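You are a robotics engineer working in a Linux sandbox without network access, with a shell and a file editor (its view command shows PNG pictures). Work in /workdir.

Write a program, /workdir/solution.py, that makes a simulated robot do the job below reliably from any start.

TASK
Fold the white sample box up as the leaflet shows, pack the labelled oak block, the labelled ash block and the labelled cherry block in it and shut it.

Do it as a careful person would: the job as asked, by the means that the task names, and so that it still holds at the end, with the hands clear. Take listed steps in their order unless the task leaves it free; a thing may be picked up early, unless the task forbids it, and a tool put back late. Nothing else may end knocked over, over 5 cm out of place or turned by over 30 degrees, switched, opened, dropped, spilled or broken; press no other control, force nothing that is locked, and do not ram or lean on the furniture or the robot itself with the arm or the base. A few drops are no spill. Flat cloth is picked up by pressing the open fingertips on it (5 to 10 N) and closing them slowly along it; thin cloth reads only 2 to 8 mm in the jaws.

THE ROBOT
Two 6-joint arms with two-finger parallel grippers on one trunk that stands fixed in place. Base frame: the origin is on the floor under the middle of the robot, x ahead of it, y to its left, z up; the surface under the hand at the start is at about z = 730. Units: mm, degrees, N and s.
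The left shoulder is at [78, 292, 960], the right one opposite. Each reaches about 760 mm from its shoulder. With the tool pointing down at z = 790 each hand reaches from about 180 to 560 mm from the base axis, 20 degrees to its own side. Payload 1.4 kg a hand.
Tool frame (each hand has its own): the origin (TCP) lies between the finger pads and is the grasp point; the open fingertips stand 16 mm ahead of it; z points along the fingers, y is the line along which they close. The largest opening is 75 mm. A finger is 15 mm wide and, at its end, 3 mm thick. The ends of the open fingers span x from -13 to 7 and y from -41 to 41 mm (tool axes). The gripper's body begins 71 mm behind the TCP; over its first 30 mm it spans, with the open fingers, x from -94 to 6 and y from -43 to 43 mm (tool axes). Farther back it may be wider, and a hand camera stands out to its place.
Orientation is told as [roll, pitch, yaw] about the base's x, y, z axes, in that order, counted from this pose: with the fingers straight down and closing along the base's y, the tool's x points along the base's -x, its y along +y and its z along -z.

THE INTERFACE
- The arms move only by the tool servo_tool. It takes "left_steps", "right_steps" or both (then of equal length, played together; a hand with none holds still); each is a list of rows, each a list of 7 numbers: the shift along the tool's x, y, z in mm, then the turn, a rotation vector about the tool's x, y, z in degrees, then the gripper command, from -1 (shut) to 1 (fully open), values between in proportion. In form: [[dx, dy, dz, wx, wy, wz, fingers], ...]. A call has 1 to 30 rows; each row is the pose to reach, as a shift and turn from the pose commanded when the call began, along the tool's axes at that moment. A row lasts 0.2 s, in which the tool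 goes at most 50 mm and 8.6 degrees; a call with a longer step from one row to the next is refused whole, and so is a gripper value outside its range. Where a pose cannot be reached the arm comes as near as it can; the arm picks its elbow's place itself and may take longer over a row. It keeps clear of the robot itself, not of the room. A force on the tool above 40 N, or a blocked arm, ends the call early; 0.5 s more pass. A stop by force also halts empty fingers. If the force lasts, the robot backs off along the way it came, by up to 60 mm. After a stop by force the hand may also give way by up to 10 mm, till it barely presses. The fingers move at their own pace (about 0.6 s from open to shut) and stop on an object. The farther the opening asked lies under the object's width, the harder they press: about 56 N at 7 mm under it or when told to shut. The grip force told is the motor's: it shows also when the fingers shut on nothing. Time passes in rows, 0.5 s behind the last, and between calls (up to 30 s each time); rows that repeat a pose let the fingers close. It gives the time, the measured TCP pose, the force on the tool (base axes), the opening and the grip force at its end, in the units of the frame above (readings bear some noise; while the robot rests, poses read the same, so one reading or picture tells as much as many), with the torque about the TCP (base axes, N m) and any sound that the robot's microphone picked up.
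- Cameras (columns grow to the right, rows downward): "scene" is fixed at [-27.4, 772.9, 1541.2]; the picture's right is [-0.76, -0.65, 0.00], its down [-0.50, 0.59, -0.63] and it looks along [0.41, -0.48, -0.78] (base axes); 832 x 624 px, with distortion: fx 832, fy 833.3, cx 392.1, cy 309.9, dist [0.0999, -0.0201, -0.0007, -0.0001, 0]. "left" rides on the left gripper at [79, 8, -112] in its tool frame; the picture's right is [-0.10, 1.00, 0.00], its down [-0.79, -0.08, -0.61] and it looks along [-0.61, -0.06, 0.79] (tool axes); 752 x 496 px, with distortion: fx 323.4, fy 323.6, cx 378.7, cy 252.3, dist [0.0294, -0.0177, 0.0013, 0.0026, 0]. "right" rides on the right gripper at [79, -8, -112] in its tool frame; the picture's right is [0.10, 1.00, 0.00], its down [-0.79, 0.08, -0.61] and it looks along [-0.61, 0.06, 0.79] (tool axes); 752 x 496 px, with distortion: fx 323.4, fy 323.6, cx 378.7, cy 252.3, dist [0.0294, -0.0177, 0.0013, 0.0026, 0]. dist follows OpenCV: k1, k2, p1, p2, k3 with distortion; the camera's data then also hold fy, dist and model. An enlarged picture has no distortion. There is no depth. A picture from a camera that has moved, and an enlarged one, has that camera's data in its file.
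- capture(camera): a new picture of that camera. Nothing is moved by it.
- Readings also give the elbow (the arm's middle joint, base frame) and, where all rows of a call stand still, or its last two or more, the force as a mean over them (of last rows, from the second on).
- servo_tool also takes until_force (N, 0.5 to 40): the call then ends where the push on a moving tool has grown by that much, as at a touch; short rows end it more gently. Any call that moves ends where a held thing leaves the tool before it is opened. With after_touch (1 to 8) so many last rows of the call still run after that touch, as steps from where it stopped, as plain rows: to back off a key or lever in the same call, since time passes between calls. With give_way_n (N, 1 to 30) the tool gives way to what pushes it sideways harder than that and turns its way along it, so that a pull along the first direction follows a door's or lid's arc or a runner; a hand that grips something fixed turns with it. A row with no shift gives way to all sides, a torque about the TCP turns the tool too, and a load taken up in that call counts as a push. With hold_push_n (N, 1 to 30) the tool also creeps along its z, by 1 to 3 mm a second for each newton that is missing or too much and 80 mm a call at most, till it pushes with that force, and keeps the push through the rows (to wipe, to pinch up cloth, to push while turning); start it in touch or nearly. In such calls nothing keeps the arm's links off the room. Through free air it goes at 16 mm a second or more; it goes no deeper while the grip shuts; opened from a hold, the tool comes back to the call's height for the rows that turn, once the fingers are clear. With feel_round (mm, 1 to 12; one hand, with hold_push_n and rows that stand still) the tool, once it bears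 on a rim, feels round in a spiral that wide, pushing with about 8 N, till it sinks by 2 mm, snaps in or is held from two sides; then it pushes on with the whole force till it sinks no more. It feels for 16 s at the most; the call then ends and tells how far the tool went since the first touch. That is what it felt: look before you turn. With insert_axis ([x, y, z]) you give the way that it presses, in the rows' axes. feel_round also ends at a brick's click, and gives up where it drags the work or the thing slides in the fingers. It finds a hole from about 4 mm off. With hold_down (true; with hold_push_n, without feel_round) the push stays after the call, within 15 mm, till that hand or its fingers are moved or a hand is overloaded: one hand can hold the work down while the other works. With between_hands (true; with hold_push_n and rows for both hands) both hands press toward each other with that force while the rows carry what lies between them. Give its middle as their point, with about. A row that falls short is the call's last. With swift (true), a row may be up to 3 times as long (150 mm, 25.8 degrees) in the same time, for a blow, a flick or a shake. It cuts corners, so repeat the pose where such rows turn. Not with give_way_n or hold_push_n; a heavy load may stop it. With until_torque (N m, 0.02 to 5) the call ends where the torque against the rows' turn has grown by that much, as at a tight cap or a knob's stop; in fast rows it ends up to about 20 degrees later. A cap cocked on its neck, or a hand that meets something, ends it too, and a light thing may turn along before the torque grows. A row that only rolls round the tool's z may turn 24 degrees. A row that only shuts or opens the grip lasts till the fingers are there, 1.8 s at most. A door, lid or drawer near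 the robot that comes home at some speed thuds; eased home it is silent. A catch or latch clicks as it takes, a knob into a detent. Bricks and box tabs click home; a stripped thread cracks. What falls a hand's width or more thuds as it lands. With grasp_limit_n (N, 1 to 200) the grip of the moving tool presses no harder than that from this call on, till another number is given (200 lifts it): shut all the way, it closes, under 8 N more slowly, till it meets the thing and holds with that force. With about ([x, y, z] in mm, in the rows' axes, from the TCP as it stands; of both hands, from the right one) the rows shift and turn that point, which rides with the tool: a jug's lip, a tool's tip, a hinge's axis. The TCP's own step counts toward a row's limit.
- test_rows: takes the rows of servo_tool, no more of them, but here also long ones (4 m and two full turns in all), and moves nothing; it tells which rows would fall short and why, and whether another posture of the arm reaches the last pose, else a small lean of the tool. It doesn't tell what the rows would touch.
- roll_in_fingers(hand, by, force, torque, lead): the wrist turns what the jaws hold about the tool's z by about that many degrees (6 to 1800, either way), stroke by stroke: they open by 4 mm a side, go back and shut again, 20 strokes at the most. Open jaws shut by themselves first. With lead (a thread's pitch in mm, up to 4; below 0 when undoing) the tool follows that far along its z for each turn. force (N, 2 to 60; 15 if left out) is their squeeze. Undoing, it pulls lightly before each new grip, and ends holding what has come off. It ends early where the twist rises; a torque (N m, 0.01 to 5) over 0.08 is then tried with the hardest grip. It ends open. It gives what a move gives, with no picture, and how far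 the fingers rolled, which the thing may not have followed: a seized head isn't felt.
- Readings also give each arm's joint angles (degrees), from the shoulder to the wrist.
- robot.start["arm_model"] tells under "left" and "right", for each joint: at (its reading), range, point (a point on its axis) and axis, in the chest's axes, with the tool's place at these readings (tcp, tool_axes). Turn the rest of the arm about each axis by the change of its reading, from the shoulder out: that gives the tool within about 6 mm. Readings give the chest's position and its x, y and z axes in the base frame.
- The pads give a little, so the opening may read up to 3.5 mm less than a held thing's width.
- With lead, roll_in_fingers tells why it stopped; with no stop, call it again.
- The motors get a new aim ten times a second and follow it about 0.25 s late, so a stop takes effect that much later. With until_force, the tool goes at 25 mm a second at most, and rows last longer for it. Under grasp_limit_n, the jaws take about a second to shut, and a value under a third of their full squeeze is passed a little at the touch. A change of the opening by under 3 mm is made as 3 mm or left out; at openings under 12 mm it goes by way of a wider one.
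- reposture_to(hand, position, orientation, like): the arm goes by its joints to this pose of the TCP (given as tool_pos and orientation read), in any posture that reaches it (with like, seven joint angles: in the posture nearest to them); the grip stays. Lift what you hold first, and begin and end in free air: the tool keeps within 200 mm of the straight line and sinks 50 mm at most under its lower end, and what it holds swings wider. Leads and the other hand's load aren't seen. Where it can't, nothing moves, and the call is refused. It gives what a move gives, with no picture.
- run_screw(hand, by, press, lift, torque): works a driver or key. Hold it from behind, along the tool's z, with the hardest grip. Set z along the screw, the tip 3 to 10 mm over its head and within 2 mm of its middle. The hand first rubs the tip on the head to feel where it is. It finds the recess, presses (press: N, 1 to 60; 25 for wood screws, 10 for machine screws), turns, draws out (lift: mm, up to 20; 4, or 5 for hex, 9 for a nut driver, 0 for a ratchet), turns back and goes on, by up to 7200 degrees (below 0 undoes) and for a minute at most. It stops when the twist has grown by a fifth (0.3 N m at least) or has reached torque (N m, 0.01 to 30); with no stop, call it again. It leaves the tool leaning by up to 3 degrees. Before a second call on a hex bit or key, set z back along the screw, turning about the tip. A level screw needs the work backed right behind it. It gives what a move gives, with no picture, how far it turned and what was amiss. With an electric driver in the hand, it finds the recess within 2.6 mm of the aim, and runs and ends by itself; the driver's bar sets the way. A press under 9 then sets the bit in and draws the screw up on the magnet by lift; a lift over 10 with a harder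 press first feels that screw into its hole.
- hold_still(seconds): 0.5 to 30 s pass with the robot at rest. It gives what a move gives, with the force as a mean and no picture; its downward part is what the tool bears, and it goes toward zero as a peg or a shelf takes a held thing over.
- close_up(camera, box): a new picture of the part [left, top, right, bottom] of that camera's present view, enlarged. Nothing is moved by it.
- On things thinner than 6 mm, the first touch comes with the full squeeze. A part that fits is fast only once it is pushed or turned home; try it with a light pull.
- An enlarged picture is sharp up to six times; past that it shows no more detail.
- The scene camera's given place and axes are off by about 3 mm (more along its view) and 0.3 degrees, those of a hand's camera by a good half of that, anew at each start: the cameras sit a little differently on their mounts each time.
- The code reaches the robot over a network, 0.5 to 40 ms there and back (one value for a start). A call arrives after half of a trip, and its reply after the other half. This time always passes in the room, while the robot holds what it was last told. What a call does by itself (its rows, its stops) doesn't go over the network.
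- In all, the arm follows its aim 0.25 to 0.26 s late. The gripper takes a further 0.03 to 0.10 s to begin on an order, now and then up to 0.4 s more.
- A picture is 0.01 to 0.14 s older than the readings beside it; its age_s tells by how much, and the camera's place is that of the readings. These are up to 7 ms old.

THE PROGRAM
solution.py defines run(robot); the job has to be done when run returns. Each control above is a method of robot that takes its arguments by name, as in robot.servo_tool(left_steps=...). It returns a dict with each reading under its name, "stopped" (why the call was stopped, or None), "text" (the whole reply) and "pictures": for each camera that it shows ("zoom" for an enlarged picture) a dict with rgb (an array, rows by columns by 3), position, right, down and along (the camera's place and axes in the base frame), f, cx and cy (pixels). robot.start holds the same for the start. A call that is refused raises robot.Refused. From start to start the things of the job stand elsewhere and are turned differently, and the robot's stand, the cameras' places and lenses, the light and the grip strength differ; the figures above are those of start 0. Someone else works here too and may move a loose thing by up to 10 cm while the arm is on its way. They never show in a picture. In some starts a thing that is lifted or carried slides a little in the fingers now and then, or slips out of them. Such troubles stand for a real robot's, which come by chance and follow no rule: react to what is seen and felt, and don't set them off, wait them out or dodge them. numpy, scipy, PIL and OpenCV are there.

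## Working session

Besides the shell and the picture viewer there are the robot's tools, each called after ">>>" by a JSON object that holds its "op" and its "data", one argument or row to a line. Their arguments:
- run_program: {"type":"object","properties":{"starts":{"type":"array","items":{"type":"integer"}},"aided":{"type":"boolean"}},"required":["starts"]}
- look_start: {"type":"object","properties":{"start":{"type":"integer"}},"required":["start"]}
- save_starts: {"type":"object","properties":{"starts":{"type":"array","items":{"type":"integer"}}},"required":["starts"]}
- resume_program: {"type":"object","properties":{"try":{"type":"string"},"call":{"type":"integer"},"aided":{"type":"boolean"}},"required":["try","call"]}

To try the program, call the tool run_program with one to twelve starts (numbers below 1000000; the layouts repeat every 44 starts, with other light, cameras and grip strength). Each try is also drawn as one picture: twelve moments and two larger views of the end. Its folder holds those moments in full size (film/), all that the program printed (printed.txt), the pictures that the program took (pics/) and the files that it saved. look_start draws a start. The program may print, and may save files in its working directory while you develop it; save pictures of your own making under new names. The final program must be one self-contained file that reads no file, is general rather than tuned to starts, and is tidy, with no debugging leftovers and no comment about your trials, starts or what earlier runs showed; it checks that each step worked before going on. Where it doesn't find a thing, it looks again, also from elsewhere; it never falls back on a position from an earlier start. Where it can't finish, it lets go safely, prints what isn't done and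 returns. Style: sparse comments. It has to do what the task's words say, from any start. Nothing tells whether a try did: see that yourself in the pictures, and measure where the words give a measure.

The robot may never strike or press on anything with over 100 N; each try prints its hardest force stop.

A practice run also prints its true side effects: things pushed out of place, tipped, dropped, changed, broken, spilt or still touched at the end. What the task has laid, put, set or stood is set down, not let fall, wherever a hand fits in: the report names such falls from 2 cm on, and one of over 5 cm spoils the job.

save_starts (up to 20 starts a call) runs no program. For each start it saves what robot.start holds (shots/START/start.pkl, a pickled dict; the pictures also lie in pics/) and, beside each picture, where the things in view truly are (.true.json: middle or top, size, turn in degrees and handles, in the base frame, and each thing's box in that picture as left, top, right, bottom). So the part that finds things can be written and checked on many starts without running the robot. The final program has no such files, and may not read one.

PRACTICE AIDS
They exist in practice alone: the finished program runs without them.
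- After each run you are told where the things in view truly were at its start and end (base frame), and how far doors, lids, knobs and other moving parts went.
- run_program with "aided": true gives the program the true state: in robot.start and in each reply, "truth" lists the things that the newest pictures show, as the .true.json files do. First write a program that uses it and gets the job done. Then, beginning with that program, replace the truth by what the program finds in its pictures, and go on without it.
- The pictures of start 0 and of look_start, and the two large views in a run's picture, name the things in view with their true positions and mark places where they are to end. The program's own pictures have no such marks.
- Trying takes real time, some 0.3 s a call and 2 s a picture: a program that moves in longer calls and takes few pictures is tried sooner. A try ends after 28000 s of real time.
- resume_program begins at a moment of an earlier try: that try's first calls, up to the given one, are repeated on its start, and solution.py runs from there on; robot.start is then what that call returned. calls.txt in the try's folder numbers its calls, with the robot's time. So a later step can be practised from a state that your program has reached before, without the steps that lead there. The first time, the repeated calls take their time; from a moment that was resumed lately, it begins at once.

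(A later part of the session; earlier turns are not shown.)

```bash
cd /workdir; cat src/cell.py src/find.py src/dbg.py; cat tools/mk.sh tools/fakes.sh
```

```text
# ---------------------------------------------------------------- looking

class Cell:
    """The robot, and what is known of the things before it."""

    def __init__(self, robot):
        self.robot, self.reply, self.heard = robot, robot.start, ''
        self.box, self.angles, self.locked = flat_pose(400, 170, 0), dict.fromkeys(CREASES, 0.0), set()
        self.mount_errors = {name: np.zeros(6) for name in MOUNT}
        self.obstacles, self.table_edge = {}, 0.0
        self.chosen, self.failures = None, Counter()
        self.arms = {hand: Arm(self, hand) for hand in ('left', 'right')}

    def other(self, arm):
        return self.arms['left' if arm.hand == 'right' else 'right']

    def card(self, names=PANELS, above=8.0):
        return apply(self.box, card_points(self.angles, names, above))

    def order(self, control, **arguments):
        self.reply = getattr(self.robot, control)(**arguments)
        self.heard += self.reply.get('heard') or ''
        return self.reply

    def wait(self, seconds=0.5):
        self.order('hold_still', seconds=seconds)

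    def look(self, name):
        return View(self, name, self.robot.capture(camera=name)['pictures'][name])

    def zoom(self):
        scene = self.robot.start['pictures']['scene']
        local = apply(inv(camera_pose(scene)), self.card(above=-9)[:-1])
        pixels = local[:, :2] / local[:, 2:] * scene['f'] + (scene['cx'], scene['cy'])
        part = np.clip([pixels.min(0) - 45, pixels.max(0) + 45], 0, scene['rgb'].shape[1::-1]).astype(int)
        return View(self, 'scene', self.robot.close_up(camera='scene', box=part.ravel().tolist())['pictures']['zoom'])


def in_sight(cameras, points):
    """For each place of a hand's camera, the share of the points that the gripper leaves in its picture."""
    local = (points - cameras[:, None, :3, 3]) @ cameras[:, :3, :3]
    x, y = np.moveaxis(local[..., :2] / np.maximum(local[..., 2:], 1), -1, 0)
    return ((np.abs(x) < 1.08) & (y > -0.73) & (y < 0.9 * np.maximum(0, np.abs(x) - 0.35) - 0.2)).mean(1)


def lookouts(arm, middle, distances, slants, count=4000):
    """Places of the arm's camera that have the middle in the upper half of the picture."""
    low, high = (-180, slants[0], -180, -28, distances[0]), (180, slants[1], 180, -20, distances[1])
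    draws = np.random.default_rng(len(arm.cell.failures)).uniform(low, high, (count, 5))
    rays = Rotation.from_euler('ZYZ', draws[:, :3] + (0, 180, 0), degrees=True)
    cameras = np.tile(np.eye(4), (count, 1, 1))
    cameras[:, :3, :3] = (rays * Rotation.from_euler('X', draws[:, 3:4], degrees=True)).as_matrix()
    cameras[:, :3, 3] = middle - draws[:, 4:] * rays.apply(UP)
    return cameras


def go_look(cell, arm, points, earlier=(), distances=(270, 400), slants=(15, 50), focus=None):
    """Takes the arm's camera to where it sees these points, in a posture unlike those of earlier views."""
    focus, other, now = points if focus is None else focus, cell.other(arm), arm.goal() @ arm.mount
    middle = (points.min(0) + points.max(0) + 2 * focus.mean(0)) / 4
    cameras = np.r_[[now], lookouts(arm, middle, distances, slants)]
    q, slack = arm.kin.inverse(cameras @ inv(arm.mount))
    rays = cameras[:, :3, 3] - middle
    distance = np.linalg.norm(rays, axis=1)
    merit = 20 * in_sight(cameras, points) + 20 * in_sight(cameras, focus) - np.abs(q - arm.q).max(1) / 25 - distance / 50
    merit += np.minimum(rays[:, 1] * (1 if arm.hand == 'left' else -1), 60) / 25
    merit[0] += 3 if distances[0] < distance[0] < distances[1] + 30 and rays[0, 2] > distance[0] * cos(slants[1] + 3) else -99
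    if len(earlier):
        merit += np.minimum(cdist(q, np.array(earlier)).min(1), 80) / 4
    best = np.argsort(-merit)
    best = best[slack[best] > 6][:300]
    poses = cameras[best] @ inv(arm.mount)
    centres = balls(arm, poses, 75.0)
    margin = np.min([room(cell, arm, poses, 75.0) + 10, apart(centres, cell.card()), centres[:, TIPS, 2].min(1) - TABLE - 55,
                     between(centres, bulk(other)) - 10], 0)
    for i in best[margin > 25][:4]:
        with suppress(Trouble):
            return travel(cell, arm, cameras[i] @ inv(arm.mount)) if i else None


def check(cell, *worked):
    """Looks at the box with all cameras, and again from elsewhere while they leave doubt."""
    box, angles, views = cell.box, dict(cell.angles), []
    shown = {name for crease in worked for name in family(crease)}
    for again in range(4):
        points = cell.card(above=-9)[:-1:6]
        for arm in cell.arms.values():
            go_look(cell, arm, points, [view.q for view in views if view.arm is arm], focus=cell.card(shown or PANELS, -9)[:-1:3])
        cell.wait()
        views = views[-3:] + [cell.look('left'), cell.look('right'), cell.zoom() if again < 2 else cell.look('scene')]
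        doubts = track(cell, views, worked)
        found, share = support(cell, views)
        report(cell, views, worked, doubts)  #D
        if found < 60 or share < 0.6:
            cell.box, cell.angles = box, dict(angles)
        elif again or share > 0.7 and all(doubts[name] < 3 or name == 'inner' for name in worked):
            return
    raise Trouble('the box is not to be seen')


def glance(cell, arm):
    """Just before a hand touches the box: whether it is still there, and just where as seen from this hand."""
    cell.wait()
    last, views = cell.box, [cell.look(arm.hand), cell.look('scene')]
    locate(cell, views)
    if np.any(np.greater(gap(last, cell.box), (7, 2.5))):
        raise Trouble('the box has moved')
    cell.box = last
    refine(cell, views[:1], (3, 2, 1.5), {name: 2.0 for name in CREASES if cell.angles[name] > 3}, shift=2.0)
    glanced(cell, views, last)  #D


def calibrate(cell):
    """Finds the flat blank, and learns from views of it how the arms' readings and the cameras' places are off."""
    views = [cell.look('scene')]
    cell.box = search(views, lambda eye: box_edges(flat_pose(400, 170, 0), cell.angles, eye), flat_pose(400, 170, 0), 220, 60, 12)[0]
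    refine(cell, views, (12, 8, 5, 3, 2), {}, True)
    sights, points = [cell.look(hand) for hand in cell.arms], cell.card(above=-9)[:-1:6]
    for view in sights:
        register(cell, views, view)
    sights = [views[0], *sights]
    frame, score = find_leaflet(sights)
    cell.obstacles['leaflet'] = leaflet_block(T(p=(-25, 0, 0)) @ frame, 240) if score > 20 else leaflet_block(flat_pose(530, 0, 0), 900)
    postures = {arm: [arm.q] for arm in cell.arms.values()}
    for _ in range(7):
        for arm, earlier in postures.items():
            go_look(cell, arm, points, earlier, (200, 330), (10, 55))
            earlier.append(arm.q)
        cell.wait()
        for hand in cell.arms:
            register(cell, views, cell.look(hand))
    for view in sights:
        view.locate()
    frame, score = find_leaflet(sights)
    if score > 20:
        cell.obstacles['leaflet'] = leaflet_block(frame)
    calibrated(cell, views, frame, score)  #D
    enough = all(sum(view.arm is arm for view in views) >= 4 for arm in postures)
    return sights + views[-6:] if enough and support(cell, [cell.look('scene')])[1] > 0.72 else None


def scout(cell, arm, spot, earlier=(), radius=130):
    """The blocks that this hand's camera sees from above the spot."""
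    ring = np.arange(0, 360, 20)
    go_look(cell, arm, spot + radius * np.c_[cos(ring), sin(ring), 0 * ring], earlier, (280, 420), (0, 28 + 6 * len(earlier)))
    cell.wait()
    return blocks_in(cell, cell.look(arm.hand), spot, radius + 110)


def blocks_in(cell, view, spot, span):
    board, *corners = cell.obstacles['board']
    blocks = []
    for block in find_blocks(view, spot, span, TABLE + BOARD[2] + BLOCK[2]):
        ray = apply(block.pose, (LABEL_PLACE, 0, BLOCK[2] / 2)) - view.eye
        drop = 0 if outside(apply(inv(board), block.pose[:3, 3]), *corners) < 0 else BOARD[2] - CARD / 2
        blocks.append(block._replace(pose=T(p=-drop * ray / ray[2]) @ block.pose))
    spotted(cell, view, blocks)  #D
    return blocks


def find_board(cell, views):
    """The board lies under the row of blocks."""
    arm, earlier = cell.arms['right'], []
    blocks = max((blocks_in(cell, view, vec(450, -180, TABLE), 320) for view in views), key=len)
    for place in [(450, -200), (300, -280), (600, -200), (450, -380), (450, -50), (450, -200)]:
        spot = np.mean([block.pose[:3, 3] for block in blocks], 0) if blocks else vec(*place, TABLE + 30)
        blocks = scout(cell, arm, spot, earlier)
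        earlier.append(arm.q)
        if len(blocks) >= 3:
            break
    if not blocks:
        raise Trouble('the blocks are not to be seen')
    middle = np.median([block.pose[:3, 3] for block in blocks], 0)
    yaw = np.median([wrap(yaw_of(inv(blocks[0].pose) @ block.pose), 180) for block in blocks]) + yaw_of(blocks[0].pose)
    return flat_pose(*middle[:2], yaw), -BOARD / 2 * (1, 1, 2), vec(*BOARD[:2] / 2, BOARD[2] + BLOCK[2])


def survey(cell):
    # Till the board is found, it may lie anywhere.
    cell.obstacles['board'] = flat_pose(0, 0, 0), vec(-2000, -2000, -99), vec(2000, 2000, 35)
    for _ in range(3):
        views = calibrate(cell)
        if views:
            break
        for arm in cell.arms.values():
            arm.offset[:] = 0
            park(cell, arm)
        cell.wait()
    else:
        raise Trouble('the blank is not to be seen')
    cell.obstacles['board'] = find_board(cell, views[:3])
    cell.table_edge = find_table_edge(cell, views)
    note('board', cell.obstacles['board'][0][:2, 3], round(yaw_of(cell.obstacles['board'][0])), 'edge', cell.table_edge)  #D
    check(cell)

# ---------------------------------------------------------------- the things round the box

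SHEET = T(rv((0, 30, 0)) @ np.array([(0, 0, -1), (-1, 0, 0), (0, 1, 0)]), 3 * UP)
SHEET_OUTLINE = mirrored([(209, 0), (209, 300)])


def find_leaflet(views):
    edges = gathered(edges_of(SHEET_OUTLINE, spacing=16))
    frame, score = flat_pose(680, 180, 0), 0.0
    for span, turn, step in (((200, 300), 40, 16), (20, 6, 5)):
        M = frame @ SHEET
        frame, score = search(views, lambda eye: (apply(M, edges.points), edges.along @ M[:3, :3].T), frame, span, turn, step)
    return frame, score


def leaflet_block(frame, width=215):
    return frame @ T(rv((0, 30, 0))), vec(-2, -width, -120), vec(200, width, 310)


def top_view(view, points):
    """The picture's colours at these points, and whether they are in sight."""
    pixels, depth = view.project(points)
    colours = cv2.remap(view.rgb, pixels.astype(np.float32), None, cv2.INTER_LINEAR).astype(np.float32)
    return colours, view.spots(points, UP)[3] > 0


def find_table_edge(cell, views):
    """How far from the robot the table begins: there wood falls off to something darker."""
    xs = np.arange(180.0, cell.box[0, 3] - 50, 3)
    points = np.stack(np.meshgrid(xs, np.arange(-350.0, 550, 6), [TABLE]), -1)[:, :, 0]
    board, *corners = cell.obstacles['board']
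    bare, votes = outside(apply(inv(board), points), *corners) > 25, 0
    for view in views:
        colours, seen = top_view(view, points)
        red, blue, seen = colours[..., 0] + 8, colours[..., 2] + 8, seen & bare
        votes += (seen[:, 4:] & seen[:, :-4] & (red[:, 4:] > 1.35 * red[:, :-4]) & (red[:, 4:] > 1.25 * blue[:, 4:])).sum(0)
    return xs[votes.argmax() + 2] if votes.max() > 40 else xs[0]


Block = namedtuple('Block', 'name pose misfit')
BLOCKS = {'oak': 0.21, 'ash': 0.09, 'cherry': 0.38}  # how much redder than its label each wood is
BLOCK, LABEL, LABEL_PLACE, BOARD = vec(110, 42, 18), vec(50, 18), 20.0, vec(140, 250, 12)


def colour_at(view, frame, xs, ys):
    colours, seen = top_view(view, apply(frame, np.stack(np.meshgrid(xs, ys, [0.0]), -1)[:, :, 0]))
    return np.log(colours[seen] + 8) if seen.any() else np.full((1, 3), np.nan)


def block_under(view, label, misfit):
    """The block that bears this label, if it is one; the label lies nearer to one end."""
    def median(frame, xs, ys):
        return np.median(colour_at(view, frame, xs, ys), 0)
    paper, rim = colour_at(view, label, np.arange(-22, 23.0), np.arange(-6, 7.0)), np.arange(-20, 21.0, 2)
    white, wood = np.percentile(paper, 85, axis=0), [median(label, rim, (y, y + 2)) for y in (-16, 14)]
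    tint = np.nanmean(wood + [white * np.nan], 0) - white if not np.isnan(wood).all() else NONE
    if not (tint[0] - tint[2] > 0.14 and white[1] - np.percentile(paper[:, 1], 8) > 0.35) or np.abs(wood[0] - wood[1]).max() > 0.3:
        return None
    options = []
    for frame in (label, label @ flat_pose(0, 0, 180, 0)):
        along = [np.linalg.norm(median(frame, (x - 1, x, x + 1), rim * 0.7) - white - tint) for x in (-69, -55, -42, 41, 55, 69)]
        options.append((np.nan_to_num(np.minimum(along, 0.5), nan=0.2) @ (1, 1, 1, -1, -1, -1), frame))
    frame = min(options, key=lambda option: option[0])[1]
    name = min(BLOCKS, key=lambda name: abs(BLOCKS[name] - tint[0] + tint[1]))
    return Block(name, frame @ T(p=(-LABEL_PLACE, 0, -BLOCK[2] / 2)), misfit)


def find_blocks(view, middle, span, height):
    """The labelled blocks whose tops are at about this height, round the middle."""
    steps = np.arange(-span, span, 0.7)
    colours, seen = top_view(view, np.stack(np.meshgrid(middle[0] + steps, middle[1] + steps, [height]), -1)[:, :, 0])
    logs = np.log(cv2.GaussianBlur(colours, (0, 0), 1.5) + 25)
    tint, found = np.where(seen, logs[..., 2] - logs[..., 0], -9), []
    for level in np.arange(-0.7, 0.25, 0.03):
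        for contour in cv2.findContours((tint > level).astype(np.uint8), cv2.RETR_LIST, cv2.CHAIN_APPROX_SIMPLE)[0]:
            centre, size, yaw = cv2.minAreaRect(contour)
            misfit = np.abs(np.sort(size)[::-1] * 0.7 - LABEL).sum() + 30 * (1 - cv2.contourArea(contour) / (np.prod(size) + 1))
            if misfit < 12:
                label = flat_pose(*(middle[:2] - span + 0.7 * vec(*centre)), yaw + 90 * (size[1] > size[0]), height)
                found.append(block_under(view, label, misfit))
    return distinct(filter(None, found))


def distinct(blocks):
    kept = []
    for block in sorted(blocks, key=lambda block: block.misfit):
        labels = [apply(other.pose, (LABEL_PLACE, 0, 0)) for other in kept]
        if all(np.linalg.norm(apply(block.pose, (LABEL_PLACE, 0, 0)) - label) > 30 for label in labels):
            kept.append(block)
    return kept

# ---------------------------------------------------------------- dev harness
import pickle, os, time, traceback, resource
np.set_printoptions(suppress=True,linewidth=170,precision=1)
TN={'front wall':'front','wall top':'top','inner wall':'inner','back wall':'back','lid':'lid','lid flap':'tuck'}
for w,t in(('left','-'),('right','+')): TN.update({w+' side':'side'+t,w+' front ear':'front ear'+t,w+' back ear':'back ear'+t,w+' lid wing':'wing'+t})
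short=lambda n:n.replace('front ear','fe').replace('back ear','be')
class Spy:
    def __init__(s,robot):
        s.r=robot; s.start=robot.start; s.Refused=robot.Refused; s.log=[]; s.n=0; s.pic=0; s.ang={}; s.said={}; s.box=None; s.blocks={}; s.t=0; s.aided='truth' in robot.start; s.ck={}; s.step=0
    def __getattr__(s,name):
        def call(**kw):
            r=getattr(s.r,name)(**kw); s.n+=1; s.t=r.get('time',s.t); s.pic+=bool(r.get('pictures'))
            if r.get('pictures'):
                for t in r.get('truth') or []:
                    n=t['name'].replace('white sample box ','')
                    if n in TN: s.ang[TN[n]]=t['now']
                    if n=='white sample box': s.box=t
                    if 'block' in n: s.blocks[n[9:-6]]=t
            d={k:v for k,v in r.items() if k not in('pictures','text')}; d['kind']=name+' '+kw.get('camera',''); d['n']=s.n; d['pic']=s.pic
            d['arms']={h:{k:np.copy(v) for k,v in vars(a).items() if k in('offset','bias','opening','sent','q','side','torque','force')} for h,a in s.cell.arms.items()}
            d['box']=s.cell.box.copy(); d['angles']=dict(s.cell.angles); d['mount']={k:v.copy() for k,v in s.cell.mount_errors.items()}; s.log.append(d)
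            if r.get('stopped') or r.get('heard'): note('  !!',(r.get('stopped') or '')[:75],r.get('heard') or '')
            return r
        return call
SPY=None; LOG=open('log.txt','w'); T0=time.time()
def note(*a): print(SPY.n if SPY else 0,*a,file=LOG,flush=True)
def changes():
    new={n:round(v) for n,v in SPY.ang.items() if abs(v-SPY.said.get(n,0))>1.6}; SPY.said.update(new); b=SPY.box
    bb=b and (*map(round,b['centre'][:2]),round(b['yaw']),b['tilt']); old=SPY.said.get(0,(0,0,0,0)); ch=bb and np.abs(np.subtract(bb,old)).max()>1
    if ch: SPY.said[0]=bb
    return ' '.join(f'{short(n)}={v}' for n,v in new.items())+(' box%s'%(bb,) if ch else '')
def peek(c,cam='scene'):
    c.zoom() if cam=='scene' else c.robot.capture(camera=cam); note('   peek p%d'%SPY.pic,changes())
def told(w,tag,pic=False):
    if pic and SPY.aided: w.cell.zoom() if pic=='scene' else w.cell.robot.capture(camera=w.arm.hand)
    note('  ',tag,'g',w.arm.read('opening'),w.arm.read('grasp_force'),*([np.round(w.tip(),1),np.round(w.tip(-1),1)] if hasattr(w,'tip') else []),('p%d '%SPY.pic+changes()) if pic and SPY.aided else '')
def boxerr(c):
    b=SPY.box
    return np.r_[c.box[:2,3]-b['centre'][:2],yaw_of(c.box)-b['yaw']] if b else np.r_[c.box[:2,3],yaw_of(c.box)]
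def report(c,views,worked,doubts):
    f,sh=support(c,views); tb=lambda n:bend_of(SPY.ang,n) if n in SPY.ang and (n!='inner' or 'top' in SPY.ang) else None
    bad=' '.join(f'{short(n)}:{bend_of(c.angles,n):.0f}/{tb(n):.0f}' for n in CREASES if n!='top' and tb(n) is not None and abs(bend_of(c.angles,n)-tb(n))>5)
    note(f'check p{SPY.pic} t{SPY.t:.0f} sup {f:.0f} {sh:.2f} err',boxerr(c),' '.join(f'{short(n)}~{bend_of(c.angles,n):.1f}+-{doubts[n]:.1f}' for n in worked),'|',changes(),'BAD '+bad if bad else '')
def glanced(c,views,last):
    D=inv(last)@c.box; note('  glance p%d'%SPY.pic,np.r_[D[:2,3],yaw_of(D)],'sup %.0f %.2f'%support(c,views[:1]))
def calibrated(c,views,frame,score):
    note('calibrated',[v.name[0] for v in views].count('l'),[v.name[0] for v in views].count('r'),'err',boxerr(c),'leaflet',frame[:2,3],round(score),'slip',np.round(np.std([v.slip for v in views if v.arm],0),2).tolist(),'min share %.2f'%min(support(c,[v])[1] for v in views))
    for h,a in c.arms.items(): note('  ',h,a.offset,c.mount_errors[h])
def spotted(c,view,blocks):
    def e(b):
        t=min(SPY.blocks.items(),key=lambda t:np.linalg.norm(b.pose[:2,3]-t[1]['centre'][:2]),default=None)
        return (t[0],b.pose[:3,3]-t[1]['centre'],round(wrap(yaw_of(b.pose)-t[1]['yaw']))) if t else (b.pose[:3,3],round(yaw_of(b.pose)))
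    note('  blocks p%d'%SPY.pic,*[x for b in blocks for x in (b.name,*e(b),'m%.0f'%b.misfit,';')])
def tell(c,ch):
    w=ch.work; note('DO',type(w).__name__,getattr(w,'name',''),w.arm.hand,[float(x) for x in w.key[2:]],'score',round(ch.score),*[x for h in ch.holds for x in ('hold',apply(h.pose,h.at)[:2],h.pose[:3,2],h.force[2].round())],'at',np.r_[c.box[:2,3],yaw_of(c.box)].round())
def checkpoint(c):
    SPY.ck[SPY.n]=pickle.dumps(dict(cell={k:v for k,v in vars(c).items() if k not in('robot','arms','failures','chosen')},arms={h:{k:v for k,v in vars(a).items() if k not in('cell','kin','brace')} for h,a in c.arms.items()},step=SPY.step,pic=SPY.pic))
    note('-- ck')
def stage(c,steps):
    SPY.step=len(steps); note('==',steps[0][0],'t%.0f'%SPY.t,'cpu%.0f wall%.0f'%(time.process_time(),time.time()-T0)); checkpoint(c)
def begin(robot,steps):
    global SPY
    SPY=Spy(robot)
    if RESUME:
        old=pickle.load(open(f'/workdir/runs/{RESUME[0]}/ck.pkl','rb')); SPY.start=old['start']; SPY.n=RESUME[1]; SPY.ck={k:v for k,v in old['ck'].items() if k<=SPY.n}; st=pickle.loads(old['ck'][SPY.n])
    c=SPY.cell=Cell(SPY)
    if RESUME:
        vars(c).update(st['cell']); steps=steps[-st['step']:]
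        for h,a in c.arms.items(): vars(a).update(st['arms'][h])
    if STOP: steps=steps[:len(steps)-(len(STEPS)-STOP)]
    return c,steps
def finish(c):
    peek(c); note('END t%.0f cpu%.0f wall%.0f mem%d'%(SPY.t,time.process_time(),time.time()-T0,resource.getrusage(0).ru_maxrss/1000))
_run=run
def run(robot):
    try: _run(robot)
    except Exception: note(traceback.format_exc()); print(traceback.format_exc()[-600:])
    finally:
        pickle.dump(SPY.log,open('log.pkl','wb')); pickle.dump(dict(start=SPY.start,ck=SPY.ck),open('ck.pkl','wb'))
RESUME=None; STOP=0
#!/bin/bash
# mk.sh ['python lines appended']  : dev build;   mk.sh final : final build (lines ending #D dropped, #F kept)
cd /workdir; F="src/core.py src/model.py src/plan.py src/see.py src/find.py src/cell.py src/place.py src/fold.py src/pack.py src/lid.py src/main.py"
if [ "$1" = final ]; then cat $F | grep -v '#D$' | sed 's/  #F$//' > solution.py
else (cat $F | grep -v '#F$'; cat src/dbg.py; echo "$1") > solution.py; fi
python3 -m py_compile solution.py
#!/bin/bash
# offline dry run of the given layouts on two CPUs
cd /workdir; export OMP_NUM_THREADS=1 OPENBLAS_NUM_THREADS=1; L=("$@"); A=(); B=(); for i in "${!L[@]}"; do (( i % 2 )) && B+=(${L[$i]}) || A+=(${L[$i]}); done
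python3 tools/fake.py ${A[@]} > /tmp/fa.txt 2>&1 & python3 tools/fake.py ${B[@]} > /tmp/fb.txt 2>&1; wait
cat /tmp/fa.txt /tmp/fb.txt | sed 's/The box is folded.*/OK/; s/Not done: \([a-z]* [a-z]* [a-z]*\).*(/\1 (/' | sort -n | tr '\n' ';'
```

```bash
cd /workdir; tools/mk.sh; cat tools/fake.py | head -120; nproc
```

```text
# dry run of solution.py (dev build) with an ideal robot and ideal sight: python3 tools/fake.py layouts...   -> /tmp/fake/N/log.txt
import sys,pickle,numpy as np,time,os
src=open('/workdir/solution.py').read(); LAY=pickle.load(open('/workdir/layouts.pkl','rb'))
def one(i):
    os.makedirs(f'/tmp/fake/{i}',exist_ok=True); os.chdir(f'/tmp/fake/{i}'); G={}; exec(src,G); L=LAY[i]; g=type('g',(),G)
    st=pickle.load(open(f'/workdir/shots/{i}/start.pkl','rb')); blocks=dict(L['blocks'])
    class R:
        Refused=RuntimeError
        def __init__(s): s.start=st; s.r={k:v for k,v in st.items() if k not in('pictures','arm_model')}; s.r["stopped"]=None; s.r["text"]=""
        def servo_tool(s,**kw):
            for h,a in G['SPY'].cell.arms.items():
                rows=kw.get(h+'_steps')
                if rows:
                    s.r[h+'_joint angles']=list(np.insert(a.q,2,0)); o=(rows[-1][6]+1)*37.5; s.r[h+'_opening']=o if o>1.5 else s.thick; n=len(rows)
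            s.r["time"]+=0.5+0.2*n
            return dict(s.r)
        thick=2.4
        def __getattr__(s,n): return lambda **kw: {**s.r,'pictures':{}}
    def survey(c):
        E=L['edge']; c.box=L['box']; c.table_edge=E[0,3]+(E[1,3]-150)*np.tan(np.radians(g.yaw_of(E)))
        c.obstacles={'leaflet':g.leaflet_block(L['leaflet']),'board':(L['board'],g.vec(-70,-125,-12),g.vec(70,125,30))}; g.note('edge',round(c.table_edge),'leaflet',L['leaflet'][:2,3])
    def check(c,*w):
        shown={n for x in w for n in g.family(x)}
        for a in c.arms.values(): g.go_look(c,a,c.card(above=-9)[:-1:6],focus=c.card(shown or g.PANELS,-9)[:-1:3])
    def scout(c,a,spot,earlier=(),radius=130):
        ring=np.arange(0,360,20); g.go_look(c,a,spot+radius*np.c_[g.cos(ring),g.sin(ring),0*ring],earlier,(280,420),(0,28))
        return [g.Block(n,p,1) for n,p in blocks.items() if np.linalg.norm((p[:3,3]-spot)[:2])<radius+60]
    pb,db=G['pack_block'],G['drag_block']
    def pack_block(c,a,b,way,grasp): R.thick=41; pb(c,a,b,way,grasp); R.thick=2.4; blocks[b.name]=way[-1]
    def drag_block(c,a,b,o):
        db(c,a,b,o); d=g.apply(a.goal(),g.TIP)-b.pose[:3,3]; d[2]=0; blocks[b.name]=g.T(p=d)@b.pose; g.note('dragged',d,a.goal()[:3,2])
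    G.update(check=check,glance=lambda c,a:0,peek=lambda *a:0,scout=scout,sight_block=lambda *a:np.eye(4),pack_block=pack_block,drag_block=drag_block); G['STEPS'][0]=('find',survey)
    def wrap(cls,f):
        r=G[cls].run
        def run(w):
            R.thick=(48 if getattr(w,'name','')=='inner' else 64) if cls=='Pinch' else 2.4; r(w); R.thick=2.4; f(w,w.cell.angles)
        G[cls].run=run
    def roll(w,A): A.update(G['LATCHED']); w.cell.heard='click, click'
    wrap('Raise',lambda w,A:A.update(front=20.,top=14.,inner=8.)); wrap('Roll',roll); wrap('Pinch',lambda w,A:A.update({w.name:6. if A[w.name]<3 else 14.})); wrap('Hook',lambda w,A:A.update({w.name:99. if w.name=='tuck' else 82.}))
    wrap('Tilt',lambda w,A:A.update({w.name:82.})); wrap('Nip',lambda w,A:A.update({w.name:60.})); wrap('Ear',lambda w,A:A.update({w.name:80.})); wrap('Lift',lambda w,A:A.update(back=25.,lid=11.)); wrap('Push',lambda w,A:0)
    print(i,end=' '); G['run'](R()); sys.stdout.flush()
for i in sys.argv[1:]: one(int(i))
2
```

>>> {"op": "run_program", "data": {
  "starts": [0,1,2,4,12,17],
  "aided": true
}}

```text
start 0: the program ran to its end; ended at 2021 s after 1129 calls; force stops 0; side effects: none; picture: runs/076_start0/film.png
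truly, at the start (base frame, mm): white sample box middle [336.0, 246.0, 731.0], turned -7.0 degrees; labelled oak block middle [517.0, -143.0, 751.0], turned 71.0 degrees; white sample box inside top [336.0, 248.0, 733.0], turned -7.0 degrees; labelled ash block middle [441.0, -117.0, 751.0], turned 71.0 degrees; labelled cherry block middle [366.0, -90.0, 751.0], turned 71.0 degrees; order board middle [441.0, -117.0, 736.0], turned 71.0 degrees; white sample box inner wall middle [317.0, 82.0, 731.0], turned to 0.0 degrees (shut 90.0, open 0.0); white sample box front wall middle [324.0, 136.0, 731.0], turned to -0.0 degrees (shut 90.0, open 0.0); white sample box wall top middle [320.0, 109.0, 731.0], turned to -0.0 degrees (shut 90.0, open 0.0); white sample box left front ear middle [204.0, 148.0, 731.0], turned to -0.0 degrees (shut 90.0, open 0.0); white sample box left side middle [216.0, 260.0, 731.0], turned to 0.0 degrees (shut 90.0, open 0.0); white sample box right front ear middle [443.0, 121.0, 731.0], turned to -0.0 degrees (shut 90.0, open 0.0); white sample box right side middle [456.0, 232.0, 731.0], turned to 0.0 degrees (shut 90.0, open 0.0); white sample box back wall middle [349.0, 356.0, 731.0], turned to -0.0 degrees (shut 90.0, open 0.0); white sample box left back ear middle [229.0, 369.0, 731.0], turned to 0.0 degrees (shut 90.0, open 0.0); white sample box right back ear middle [469.0, 342.0, 731.0], turned to 0.0 degrees (shut 90.0, open 0.0)
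truly, at the end (base frame, mm): white sample box middle [360.0, 116.0, 731.0], turned -14.0 degrees; labelled oak block middle [416.0, 106.0, 742.0], turned 76.0 degrees; white sample box inside top [360.0, 118.0, 733.0], turned -14.0 degrees; labelled ash block middle [310.0, 134.0, 742.0], turned 76.0 degrees; labelled cherry block middle [365.0, 114.0, 742.0], turned 76.0 degrees; white sample box lid flap middle [425.0, 379.0, 821.0], turned to 93.2 degrees (shut 90.0, open 0.0); white sample box left lid wing middle [310.0, 338.0, 783.0], turned to 59.9 degrees (shut 90.0, open 0.0); white sample box lid middle [410.0, 318.0, 768.0], turned to 26.3 degrees (shut 90.0, open 0.0); white sample box right lid wing middle [507.0, 290.0, 783.0], turned to 59.5 degrees (shut 90.0, open 0.0); white sample box left back ear middle [313.0, 219.0, 756.0], turned to 79.7 degrees (shut 90.0, open 0.0); white sample box back wall middle [387.0, 224.0, 731.0], turned to 0.0 degrees (shut 90.0, open 0.0); white sample box right back ear middle [451.0, 187.0, 756.0], turned to 74.3 degrees (shut 90.0, open 0.0); white sample box left side middle [266.0, 139.0, 756.0], turned to 89.2 degrees (shut 90.0, open 0.0); box leaflet middle [665.0, 276.0, 863.0], turned -95.0 degrees; order board middle [441.0, -117.0, 736.0], turned 71.0 degrees; white sample box right side middle [454.0, 93.0, 756.0], turned to 89.0 degrees (shut 90.0, open 0.0)
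truly, parts that move: white sample box inner wall turns from 90 (shut) to 0 (open) degrees: 0 at the start, -0.1 to 107.7 on the way, 97.1 at the end; white sample box front wall turns from 90 (shut) to 0 (open) degrees: -0 at the start, -3.6 to 91.3 on the way, 89.5 at the end; white sample box wall top turns from 90 (shut) to 0 (open) degrees: -0 at the start, -0.6 to 97.4 on the way, 82 at the end; white sample box left front ear turns from 90 (shut) to 0 (open) degrees: -0 at the start, -10.4 to 142.4 on the way, 89.6 at the end; white sample box left side turns from 90 (shut) to 0 (open) degrees: 0 at the start, 0 to 141.1 on the way, 89.2 at the end; white sample box right front ear turns from 90 (shut) to 0 (open) degrees: -0 at the start, -16 to 121.6 on the way, 89.6 at the end; white sample box right side turns from 90 (shut) to 0 (open) degrees: 0 at the start, 0 to 143.4 on the way, 89 at the end; white sample box back wall turns from 90 (shut) to 0 (open) degrees: -0 at the start, -2.2 to 15.2 on the way, 0 at the end
Not done: shutting the lid (the lid stays ajar).

start 1: the program ran to its end; ended at 1433 s after 818 calls; force stops 2, the hardest at 42 N; side effects: none; picture: runs/076_start1/film.png
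truly, at the start (base frame, mm): white sample box middle [307.0, 78.0, 731.0], turned -8.0 degrees; labelled oak block middle [484.0, -327.0, 751.0], turned 38.0 degrees; white sample box inside top [307.0, 80.0, 733.0], turned -8.0 degrees; labelled ash block middle [434.0, -264.0, 751.0], turned 38.0 degrees; labelled cherry block middle [385.0, -201.0, 751.0], turned 38.0 degrees; white sample box front wall middle [292.0, -31.0, 731.0], turned to -0.0 degrees (shut 90.0, open 0.0); white sample box wall top middle [288.0, -58.0, 731.0], turned to -0.0 degrees (shut 90.0, open 0.0); white sample box inner wall middle [284.0, -85.0, 731.0], turned to 0.0 degrees (shut 90.0, open 0.0); white sample box left front ear middle [172.0, -16.0, 731.0], turned to -0.0 degrees (shut 90.0, open 0.0); white sample box left side middle [187.0, 95.0, 731.0], turned to 0.0 degrees (shut 90.0, open 0.0); white sample box right front ear middle [411.0, -49.0, 731.0], turned to -0.0 degrees (shut 90.0, open 0.0); white sample box right side middle [426.0, 62.0, 731.0], turned to 0.0 degrees (shut 90.0, open 0.0); white sample box back wall middle [322.0, 188.0, 731.0], turned to -0.0 degrees (shut 90.0, open 0.0); white sample box left back ear middle [202.0, 204.0, 731.0], turned to 0.0 degrees (shut 90.0, open 0.0); order board middle [434.0, -264.0, 736.0], turned 38.0 degrees; white sample box right back ear middle [441.0, 171.0, 731.0], turned to 0.0 degrees (shut 90.0, open 0.0)
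truly, at the end (base frame, mm): white sample box middle [326.0, 8.0, 732.0], turned 1.0 degrees; labelled oak block middle [484.0, -327.0, 751.0], turned 38.0 degrees; white sample box inside top [326.0, 10.0, 733.0], turned 1.0 degrees; labelled ash block middle [434.0, -264.0, 751.0], turned 38.0 degrees; labelled cherry block middle [385.0, -201.0, 751.0], turned 38.0 degrees; white sample box lid flap middle [322.0, 309.0, 804.0], turned to -21.7 degrees (shut 90.0, open 0.0); white sample box lid middle [323.0, 216.0, 767.0], turned to 25.9 degrees (shut 90.0, open 0.0); white sample box right lid wing middle [434.0, 220.0, 769.0], turned to 1.2 degrees (shut 90.0, open 0.0); white sample box left lid wing middle [217.0, 212.0, 779.0], turned to 37.3 degrees (shut 90.0, open 0.0); order board middle [434.0, -264.0, 736.0], turned 38.0 degrees; white sample box wall top middle [328.0, -109.0, 773.0], turned to 30.8 degrees (shut 90.0, open 0.0); white sample box inner wall middle [328.0, -86.0, 783.0], turned to 79.1 degrees (shut 90.0, open 0.0); white sample box right back ear middle [428.0, 119.0, 755.0], turned to -8.1 degrees (shut 90.0, open 0.0); white sample box back wall middle [325.0, 119.0, 731.0], turned to -0.0 degrees (shut 90.0, open 0.0); white sample box front wall middle [328.0, -94.0, 751.0], turned to 52.1 degrees (shut 90.0, open 0.0); white sample box left back ear middle [252.0, 95.0, 759.0], turned to 79.8 degrees (shut 90.0, open 0.0)
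truly, parts that move: white sample box front wall turns from 90 (shut) to 0 (open) degrees: -0 at the start, -0.7 to 91.7 on the way, 52.1 at the end; white sample box wall top turns from 90 (shut) to 0 (open) degrees: -0 at the start, -8.1 to 60.5 on the way, 30.8 at the end; white sample box inner wall turns from 90 (shut) to 0 (open) degrees: 0 at the start, 0 to 137.1 on the way, 79.1 at the end; white sample box left front ear turns from 90 (shut) to 0 (open) degrees: -0 at the start, -10.2 to 144.2 on the way, 81.6 at the end; white sample box left side turns from 90 (shut) to 0 (open) degrees: 0 at the start, 0 to 141 on the way, 82.5 at the end; white sample box right front ear turns from 90 (shut) to 0 (open) degrees: -0 at the start, -14.5 to 144.5 on the way, 82.3 at the end; white sample box right side turns from 90 (shut) to 0 (open) degrees: 0 at the start, 0 to 143 on the way, 83.4 at the end; white sample box back wall turns from 90 (shut) to 0 (open) degrees: -0 at the start, -22.4 to 16.1 on the way, -0 at the end
Not done: locking the front wall, folding the lid's flaps, packing the blocks, shutting the lid (the tabs stay out of their slots).

start 2: the program ran to its end; ended at 1526 s after 878 calls; force stops 0; side effects: none; picture: runs/076_start2/film.png
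truly, at the start (base frame, mm): white sample box middle [312.0, 55.0, 731.0], turned 20.0 degrees; labelled oak block middle [346.0, -227.0, 751.0], turned -100.0 degrees; white sample box inside top [311.0, 57.0, 733.0], turned 20.0 degrees; labelled ash block middle [425.0, -241.0, 751.0], turned -100.0 degrees; labelled cherry block middle [504.0, -254.0, 751.0], turned -100.0 degrees; white sample box left side middle [199.0, 13.0, 731.0], turned to 0.0 degrees (shut 90.0, open 0.0); white sample box front wall middle [351.0, -49.0, 731.0], turned to -0.0 degrees (shut 90.0, open 0.0); white sample box left front ear middle [238.0, -92.0, 731.0], turned to -0.0 degrees (shut 90.0, open 0.0); white sample box wall top middle [360.0, -75.0, 731.0], turned to -0.0 degrees (shut 90.0, open 0.0); white sample box back wall middle [273.0, 159.0, 731.0], turned to -0.0 degrees (shut 90.0, open 0.0); white sample box left back ear middle [161.0, 116.0, 731.0], turned to 0.0 degrees (shut 90.0, open 0.0); white sample box inner wall middle [370.0, -100.0, 731.0], turned to 0.0 degrees (shut 90.0, open 0.0); order board middle [425.0, -241.0, 736.0], turned -100.0 degrees; white sample box right side middle [425.0, 97.0, 731.0], turned to 0.0 degrees (shut 90.0, open 0.0); white sample box right front ear middle [464.0, -8.0, 731.0], turned to -0.0 degrees (shut 90.0, open 0.0); white sample box right back ear middle [387.0, 200.0, 731.0], turned to 0.0 degrees (shut 90.0, open 0.0)
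truly, at the end (base frame, mm): white sample box middle [366.0, 55.0, 732.0], turned 20.0 degrees; labelled oak block middle [346.0, -228.0, 751.0], turned -99.0 degrees; white sample box inside top [365.0, 56.0, 733.0], turned 20.0 degrees; labelled ash block middle [425.0, -241.0, 751.0], turned -99.0 degrees; labelled cherry block middle [504.0, -254.0, 751.0], turned -99.0 degrees; white sample box lid flap middle [255.0, 352.0, 732.0], turned to 0.0 degrees (shut 90.0, open 0.0); white sample box right lid wing middle [393.0, 299.0, 732.0], turned to 0.7 degrees (shut 90.0, open 0.0); white sample box lid middle [290.0, 258.0, 732.0], turned to -0.1 degrees (shut 90.0, open 0.0); order board middle [425.0, -242.0, 736.0], turned -99.0 degrees; white sample box right back ear middle [410.0, 168.0, 763.0], turned to 74.3 degrees (shut 90.0, open 0.0); white sample box left lid wing middle [186.0, 222.0, 732.0], turned to 0.8 degrees (shut 90.0, open 0.0); white sample box back wall middle [327.0, 159.0, 732.0], turned to 0.1 degrees (shut 90.0, open 0.0); white sample box left back ear middle [266.0, 111.0, 759.0], turned to 80.4 degrees (shut 90.0, open 0.0); white sample box inner wall middle [410.0, -65.0, 771.0], turned to 68.5 degrees (shut 90.0, open 0.0); white sample box left front ear middle [330.0, -53.0, 759.0], turned to 80.4 degrees (shut 90.0, open 0.0); white sample box wall top middle [413.0, -72.0, 747.0], turned to 30.0 degrees (shut 90.0, open 0.0)
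truly, parts that move: white sample box left side turns from 90 (shut) to 0 (open) degrees: 0 at the start, 0 to 140.8 on the way, 82 at the end; white sample box front wall turns from 90 (shut) to 0 (open) degrees: -0 at the start, -0.5 to 91.4 on the way, 15.2 at the end; white sample box left front ear turns from 90 (shut) to 0 (open) degrees: -0 at the start, -10 to 144.1 on the way, 80.4 at the end; white sample box wall top turns from 90 (shut) to 0 (open) degrees: -0 at the start, -0.9 to 60.5 on the way, 30 at the end; white sample box back wall turns from 90 (shut) to 0 (open) degrees: -0 at the start, -1.4 to 0.8 on the way, 0.1 at the end; white sample box left back ear turns from 90 (shut) to 0 (open) degrees: 0 at the start, -10.2 to 144.4 on the way, 80.4 at the end; white sample box inner wall turns from 90 (shut) to 0 (open) degrees: 0 at the start, 0 to 125.5 on the way, 68.5 at the end; white sample box right side turns from 90 (shut) to 0 (open) degrees: 0 at the start, 0 to 143 on the way, 69.8 at the end
Not done: locking the front wall, folding the lid's flaps, packing the blocks, shutting the lid (the tabs stay out of their slots).

start 4: the program ran to its end; ended at 2397 s after 1359 calls; force stops 1, the hardest at 40 N; side effects: none; picture: runs/076_start4/film.png
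truly, at the start (base frame, mm): white sample box middle [402.0, 246.0, 731.0], turned 16.0 degrees; labelled oak block middle [376.0, -82.0, 751.0], turned -114.0 degrees; white sample box inside top [401.0, 248.0, 733.0], turned 16.0 degrees; labelled ash block middle [449.0, -115.0, 751.0], turned -114.0 degrees; labelled cherry block middle [522.0, -148.0, 751.0], turned -114.0 degrees; white sample box left side middle [286.0, 213.0, 731.0], turned to 0.0 degrees (shut 90.0, open 0.0); white sample box left back ear middle [256.0, 319.0, 731.0], turned to 0.0 degrees (shut 90.0, open 0.0); white sample box back wall middle [372.0, 353.0, 731.0], turned to -0.0 degrees (shut 90.0, open 0.0); white sample box left front ear middle [316.0, 105.0, 731.0], turned to -0.0 degrees (shut 90.0, open 0.0); white sample box front wall middle [432.0, 140.0, 731.0], turned to -0.0 degrees (shut 90.0, open 0.0); white sample box wall top middle [439.0, 113.0, 731.0], turned to -0.0 degrees (shut 90.0, open 0.0); white sample box inner wall middle [447.0, 87.0, 731.0], turned to -0.0 degrees (shut 90.0, open 0.0); white sample box right side middle [518.0, 279.0, 731.0], turned to 0.0 degrees (shut 90.0, open 0.0); white sample box left lid wing middle [235.0, 427.0, 731.0], turned to 0.0 degrees (shut 90.0, open 0.0); white sample box right back ear middle [488.0, 385.0, 731.0], turned to 0.0 degrees (shut 90.0, open 0.0); white sample box lid middle [343.0, 454.0, 731.0], turned to 0.0 degrees (shut 90.0, open 0.0)
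truly, at the end (base frame, mm): white sample box middle [384.0, 106.0, 731.0], turned -21.0 degrees; labelled oak block middle [435.0, 88.0, 742.0], turned -112.0 degrees; white sample box inside top [385.0, 108.0, 733.0], turned -21.0 degrees; labelled ash block middle [337.0, 129.0, 742.0], turned -113.0 degrees; labelled cherry block middle [388.0, 111.0, 742.0], turned -112.0 degrees; white sample box left lid wing middle [364.0, 334.0, 782.0], turned to 56.3 degrees (shut 90.0, open 0.0); white sample box lid flap middle [484.0, 360.0, 820.0], turned to 89.3 degrees (shut 90.0, open 0.0); white sample box lid middle [460.0, 300.0, 767.0], turned to 25.6 degrees (shut 90.0, open 0.0); white sample box left back ear middle [351.0, 214.0, 756.0], turned to 79.3 degrees (shut 90.0, open 0.0); white sample box right lid wing middle [553.0, 259.0, 783.0], turned to 59.8 degrees (shut 90.0, open 0.0); white sample box back wall middle [425.0, 209.0, 731.0], turned to 0.0 degrees (shut 90.0, open 0.0); white sample box left side middle [294.0, 141.0, 756.0], turned to 89.7 degrees (shut 90.0, open 0.0); white sample box right back ear middle [485.0, 166.0, 756.0], turned to 69.7 degrees (shut 90.0, open 0.0); box leaflet middle [676.0, 392.0, 863.0], turned -83.0 degrees; white sample box wall top middle [353.0, 28.0, 780.0], turned to 80.2 degrees (shut 90.0, open 0.0); order board middle [449.0, -115.0, 736.0], turned -114.0 degrees
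truly, parts that move: white sample box left side turns from 90 (shut) to 0 (open) degrees: 0 at the start, 0 to 140.8 on the way, 89.7 at the end; white sample box left back ear turns from 90 (shut) to 0 (open) degrees: 0 at the start, -10.2 to 144.5 on the way, 79.3 at the end; white sample box back wall turns from 90 (shut) to 0 (open) degrees: -0 at the start, -1.6 to 8.3 on the way, 0 at the end; white sample box left front ear turns from 90 (shut) to 0 (open) degrees: -0 at the start, -9.9 to 142.7 on the way, 89.6 at the end; white sample box front wall turns from 90 (shut) to 0 (open) degrees: -0 at the start, -2.1 to 95.4 on the way, 89.5 at the end; white sample box wall top turns from 90 (shut) to 0 (open) degrees: -0 at the start, -1.6 to 96.7 on the way, 80.2 at the end; white sample box inner wall turns from 90 (shut) to 0 (open) degrees: -0 at the start, -0 to 109.1 on the way, 98.8 at the end; white sample box right side turns from 90 (shut) to 0 (open) degrees: 0 at the start, 0 to 143.9 on the way, 88.9 at the end
The box is folded, packed and shut.

start 12: the program ran to its end; ended at 1354 s after 821 calls; force stops 2, the hardest at 40 N; side effects: none; picture: runs/076_start12/film.png
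truly, at the start (base frame, mm): white sample box middle [424.0, 129.0, 731.0], turned -4.0 degrees; labelled oak block middle [399.0, -262.0, 751.0], turned -75.0 degrees; white sample box inside top [424.0, 130.0, 733.0], turned -4.0 degrees; labelled ash block middle [477.0, -242.0, 751.0], turned -75.0 degrees; labelled cherry block middle [554.0, -222.0, 751.0], turned -75.0 degrees; white sample box left front ear middle [297.0, 24.0, 731.0], turned to -0.0 degrees (shut 90.0, open 0.0); white sample box left side middle [304.0, 136.0, 731.0], turned to 0.0 degrees (shut 90.0, open 0.0); white sample box front wall middle [417.0, 18.0, 731.0], turned to -0.0 degrees (shut 90.0, open 0.0); white sample box wall top middle [416.0, -9.0, 731.0], turned to -0.0 degrees (shut 90.0, open 0.0); white sample box inner wall middle [414.0, -36.0, 731.0], turned to 0.0 degrees (shut 90.0, open 0.0); white sample box left back ear middle [311.0, 246.0, 731.0], turned to 0.0 degrees (shut 90.0, open 0.0); order board middle [477.0, -242.0, 736.0], turned -75.0 degrees; white sample box back wall middle [431.0, 239.0, 731.0], turned to -0.0 degrees (shut 90.0, open 0.0); white sample box right front ear middle [538.0, 9.0, 731.0], turned to -0.0 degrees (shut 90.0, open 0.0); white sample box right side middle [545.0, 121.0, 731.0], turned to 0.0 degrees (shut 90.0, open 0.0); white sample box left lid wing middle [328.0, 355.0, 731.0], turned to 0.0 degrees (shut 90.0, open 0.0)
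truly, at the end (base frame, mm): white sample box middle [-286.0, -343.0, 57.0], turned 97.0 degrees; labelled oak block middle [399.0, -262.0, 751.0], turned -75.0 degrees; labelled ash block middle [477.0, -242.0, 751.0], turned -75.0 degrees; labelled cherry block middle [554.0, -222.0, 751.0], turned -75.0 degrees; order board middle [477.0, -242.0, 736.0], turned -75.0 degrees
truly, parts that move: white sample box left front ear turns from 90 (shut) to 0 (open) degrees: -0 at the start, -9.2 to 144.1 on the way, 89.3 at the end; white sample box left side turns from 90 (shut) to 0 (open) degrees: 0 at the start, 0 to 140.5 on the way, 88 at the end; white sample box front wall turns from 90 (shut) to 0 (open) degrees: -0 at the start, -0.6 to 91.2 on the way, 87.1 at the end; white sample box wall top turns from 90 (shut) to 0 (open) degrees: -0 at the start, -1.4 to 60.5 on the way, 45.9 at the end; white sample box inner wall turns from 90 (shut) to 0 (open) degrees: 0 at the start, 0 to 122.6 on the way, 100.6 at the end; white sample box left back ear turns from 90 (shut) to 0 (open) degrees: 0 at the start, -9.4 to 144 on the way, 75.9 at the end; white sample box back wall turns from 90 (shut) to 0 (open) degrees: -0 at the start, -4 to 2 on the way, 1.9 at the end; white sample box right front ear turns from 90 (shut) to 0 (open) degrees: -0 at the start, -15 to 121.4 on the way, 89.4 at the end
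Not done: locking the front wall, folding the lid's flaps, packing the blocks, shutting the lid (the box is not to be seen).

start 17: the program ran to its end; ended at 2085 s after 1245 calls; force stops 1, the hardest at 40 N; side effects: none; picture: runs/076_start17/film.png
truly, at the start (base frame, mm): white sample box middle [469.0, 211.0, 731.0], turned 22.0 degrees; labelled oak block middle [742.0, -149.0, 751.0], turned 66.0 degrees; white sample box inside top [468.0, 213.0, 733.0], turned 22.0 degrees; labelled ash block middle [669.0, -116.0, 751.0], turned 66.0 degrees; labelled cherry block middle [596.0, -84.0, 751.0], turned 66.0 degrees; white sample box left side middle [357.0, 166.0, 731.0], turned to 0.0 degrees (shut 90.0, open 0.0); white sample box left back ear middle [316.0, 268.0, 731.0], turned to 0.0 degrees (shut 90.0, open 0.0); white sample box left front ear middle [399.0, 61.0, 731.0], turned to -0.0 degrees (shut 90.0, open 0.0); white sample box back wall middle [427.0, 314.0, 731.0], turned to -0.0 degrees (shut 90.0, open 0.0); white sample box left lid wing middle [284.0, 373.0, 731.0], turned to 0.0 degrees (shut 90.0, open 0.0); white sample box inner wall middle [531.0, 58.0, 731.0], turned to -0.0 degrees (shut 90.0, open 0.0); white sample box front wall middle [510.0, 108.0, 731.0], turned to -0.0 degrees (shut 90.0, open 0.0); white sample box wall top middle [521.0, 83.0, 731.0], turned to -0.0 degrees (shut 90.0, open 0.0); white sample box lid middle [387.0, 411.0, 731.0], turned to -0.0 degrees (shut 90.0, open 0.0); order board middle [669.0, -116.0, 736.0], turned 66.0 degrees; white sample box right side middle [581.0, 256.0, 731.0], turned to 0.0 degrees (shut 90.0, open 0.0)
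truly, at the end (base frame, mm): white sample box middle [485.0, 130.0, 732.0], turned -29.0 degrees; labelled oak block middle [743.0, -149.0, 751.0], turned 66.0 degrees; white sample box inside top [486.0, 132.0, 733.0], turned -29.0 degrees; labelled ash block middle [670.0, -116.0, 751.0], turned 66.0 degrees; labelled cherry block middle [597.0, -83.0, 751.0], turned 66.0 degrees; white sample box left back ear middle [461.0, 244.0, 760.0], turned to 79.8 degrees (shut 90.0, open 0.0); white sample box left lid wing middle [493.0, 376.0, 732.0], turned to 0.3 degrees (shut 90.0, open 0.0); white sample box left side middle [396.0, 179.0, 755.0], turned to 78.5 degrees (shut 90.0, open 0.0); white sample box back wall middle [538.0, 228.0, 732.0], turned to -0.0 degrees (shut 90.0, open 0.0); white sample box lid middle [588.0, 320.0, 731.0], turned to 0.0 degrees (shut 90.0, open 0.0); white sample box left front ear middle [372.0, 82.0, 760.0], turned to 63.2 degrees (shut 90.0, open 0.0); white sample box lid flap middle [637.0, 409.0, 732.0], turned to 0.0 degrees (shut 90.0, open 0.0); white sample box right back ear middle [612.0, 183.0, 757.0], turned to 29.2 degrees (shut 90.0, open 0.0)
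truly, parts that move: white sample box left side turns from 90 (shut) to 0 (open) degrees: 0 at the start, 0 to 139.8 on the way, 78.5 at the end; white sample box left back ear turns from 90 (shut) to 0 (open) degrees: 0 at the start, -7.9 to 144.4 on the way, 79.8 at the end; white sample box left front ear turns from 90 (shut) to 0 (open) degrees: -0 at the start, -7.7 to 141.1 on the way, 63.2 at the end; white sample box back wall turns from 90 (shut) to 0 (open) degrees: -0 at the start, -3.9 to 1.9 on the way, -0 at the end; white sample box left lid wing turns from 90 (shut) to 0 (open) degrees: 0 at the start, 0 to 0.3 on the way, 0.3 at the end; white sample box inner wall turns from 90 (shut) to 0 (open) degrees: -0 at the start, -0 to 122.6 on the way, 60.3 at the end; white sample box front wall turns from 90 (shut) to 0 (open) degrees: -0 at the start, -4.7 to 93 on the way, 13 at the end; white sample box wall top turns from 90 (shut) to 0 (open) degrees: -0 at the start, -1 to 60.4 on the way, 32 at the end
Not done: locking the front wall, folding the lid's flaps, packing the blocks, shutting the lid (the tabs stay out of their slots).
```

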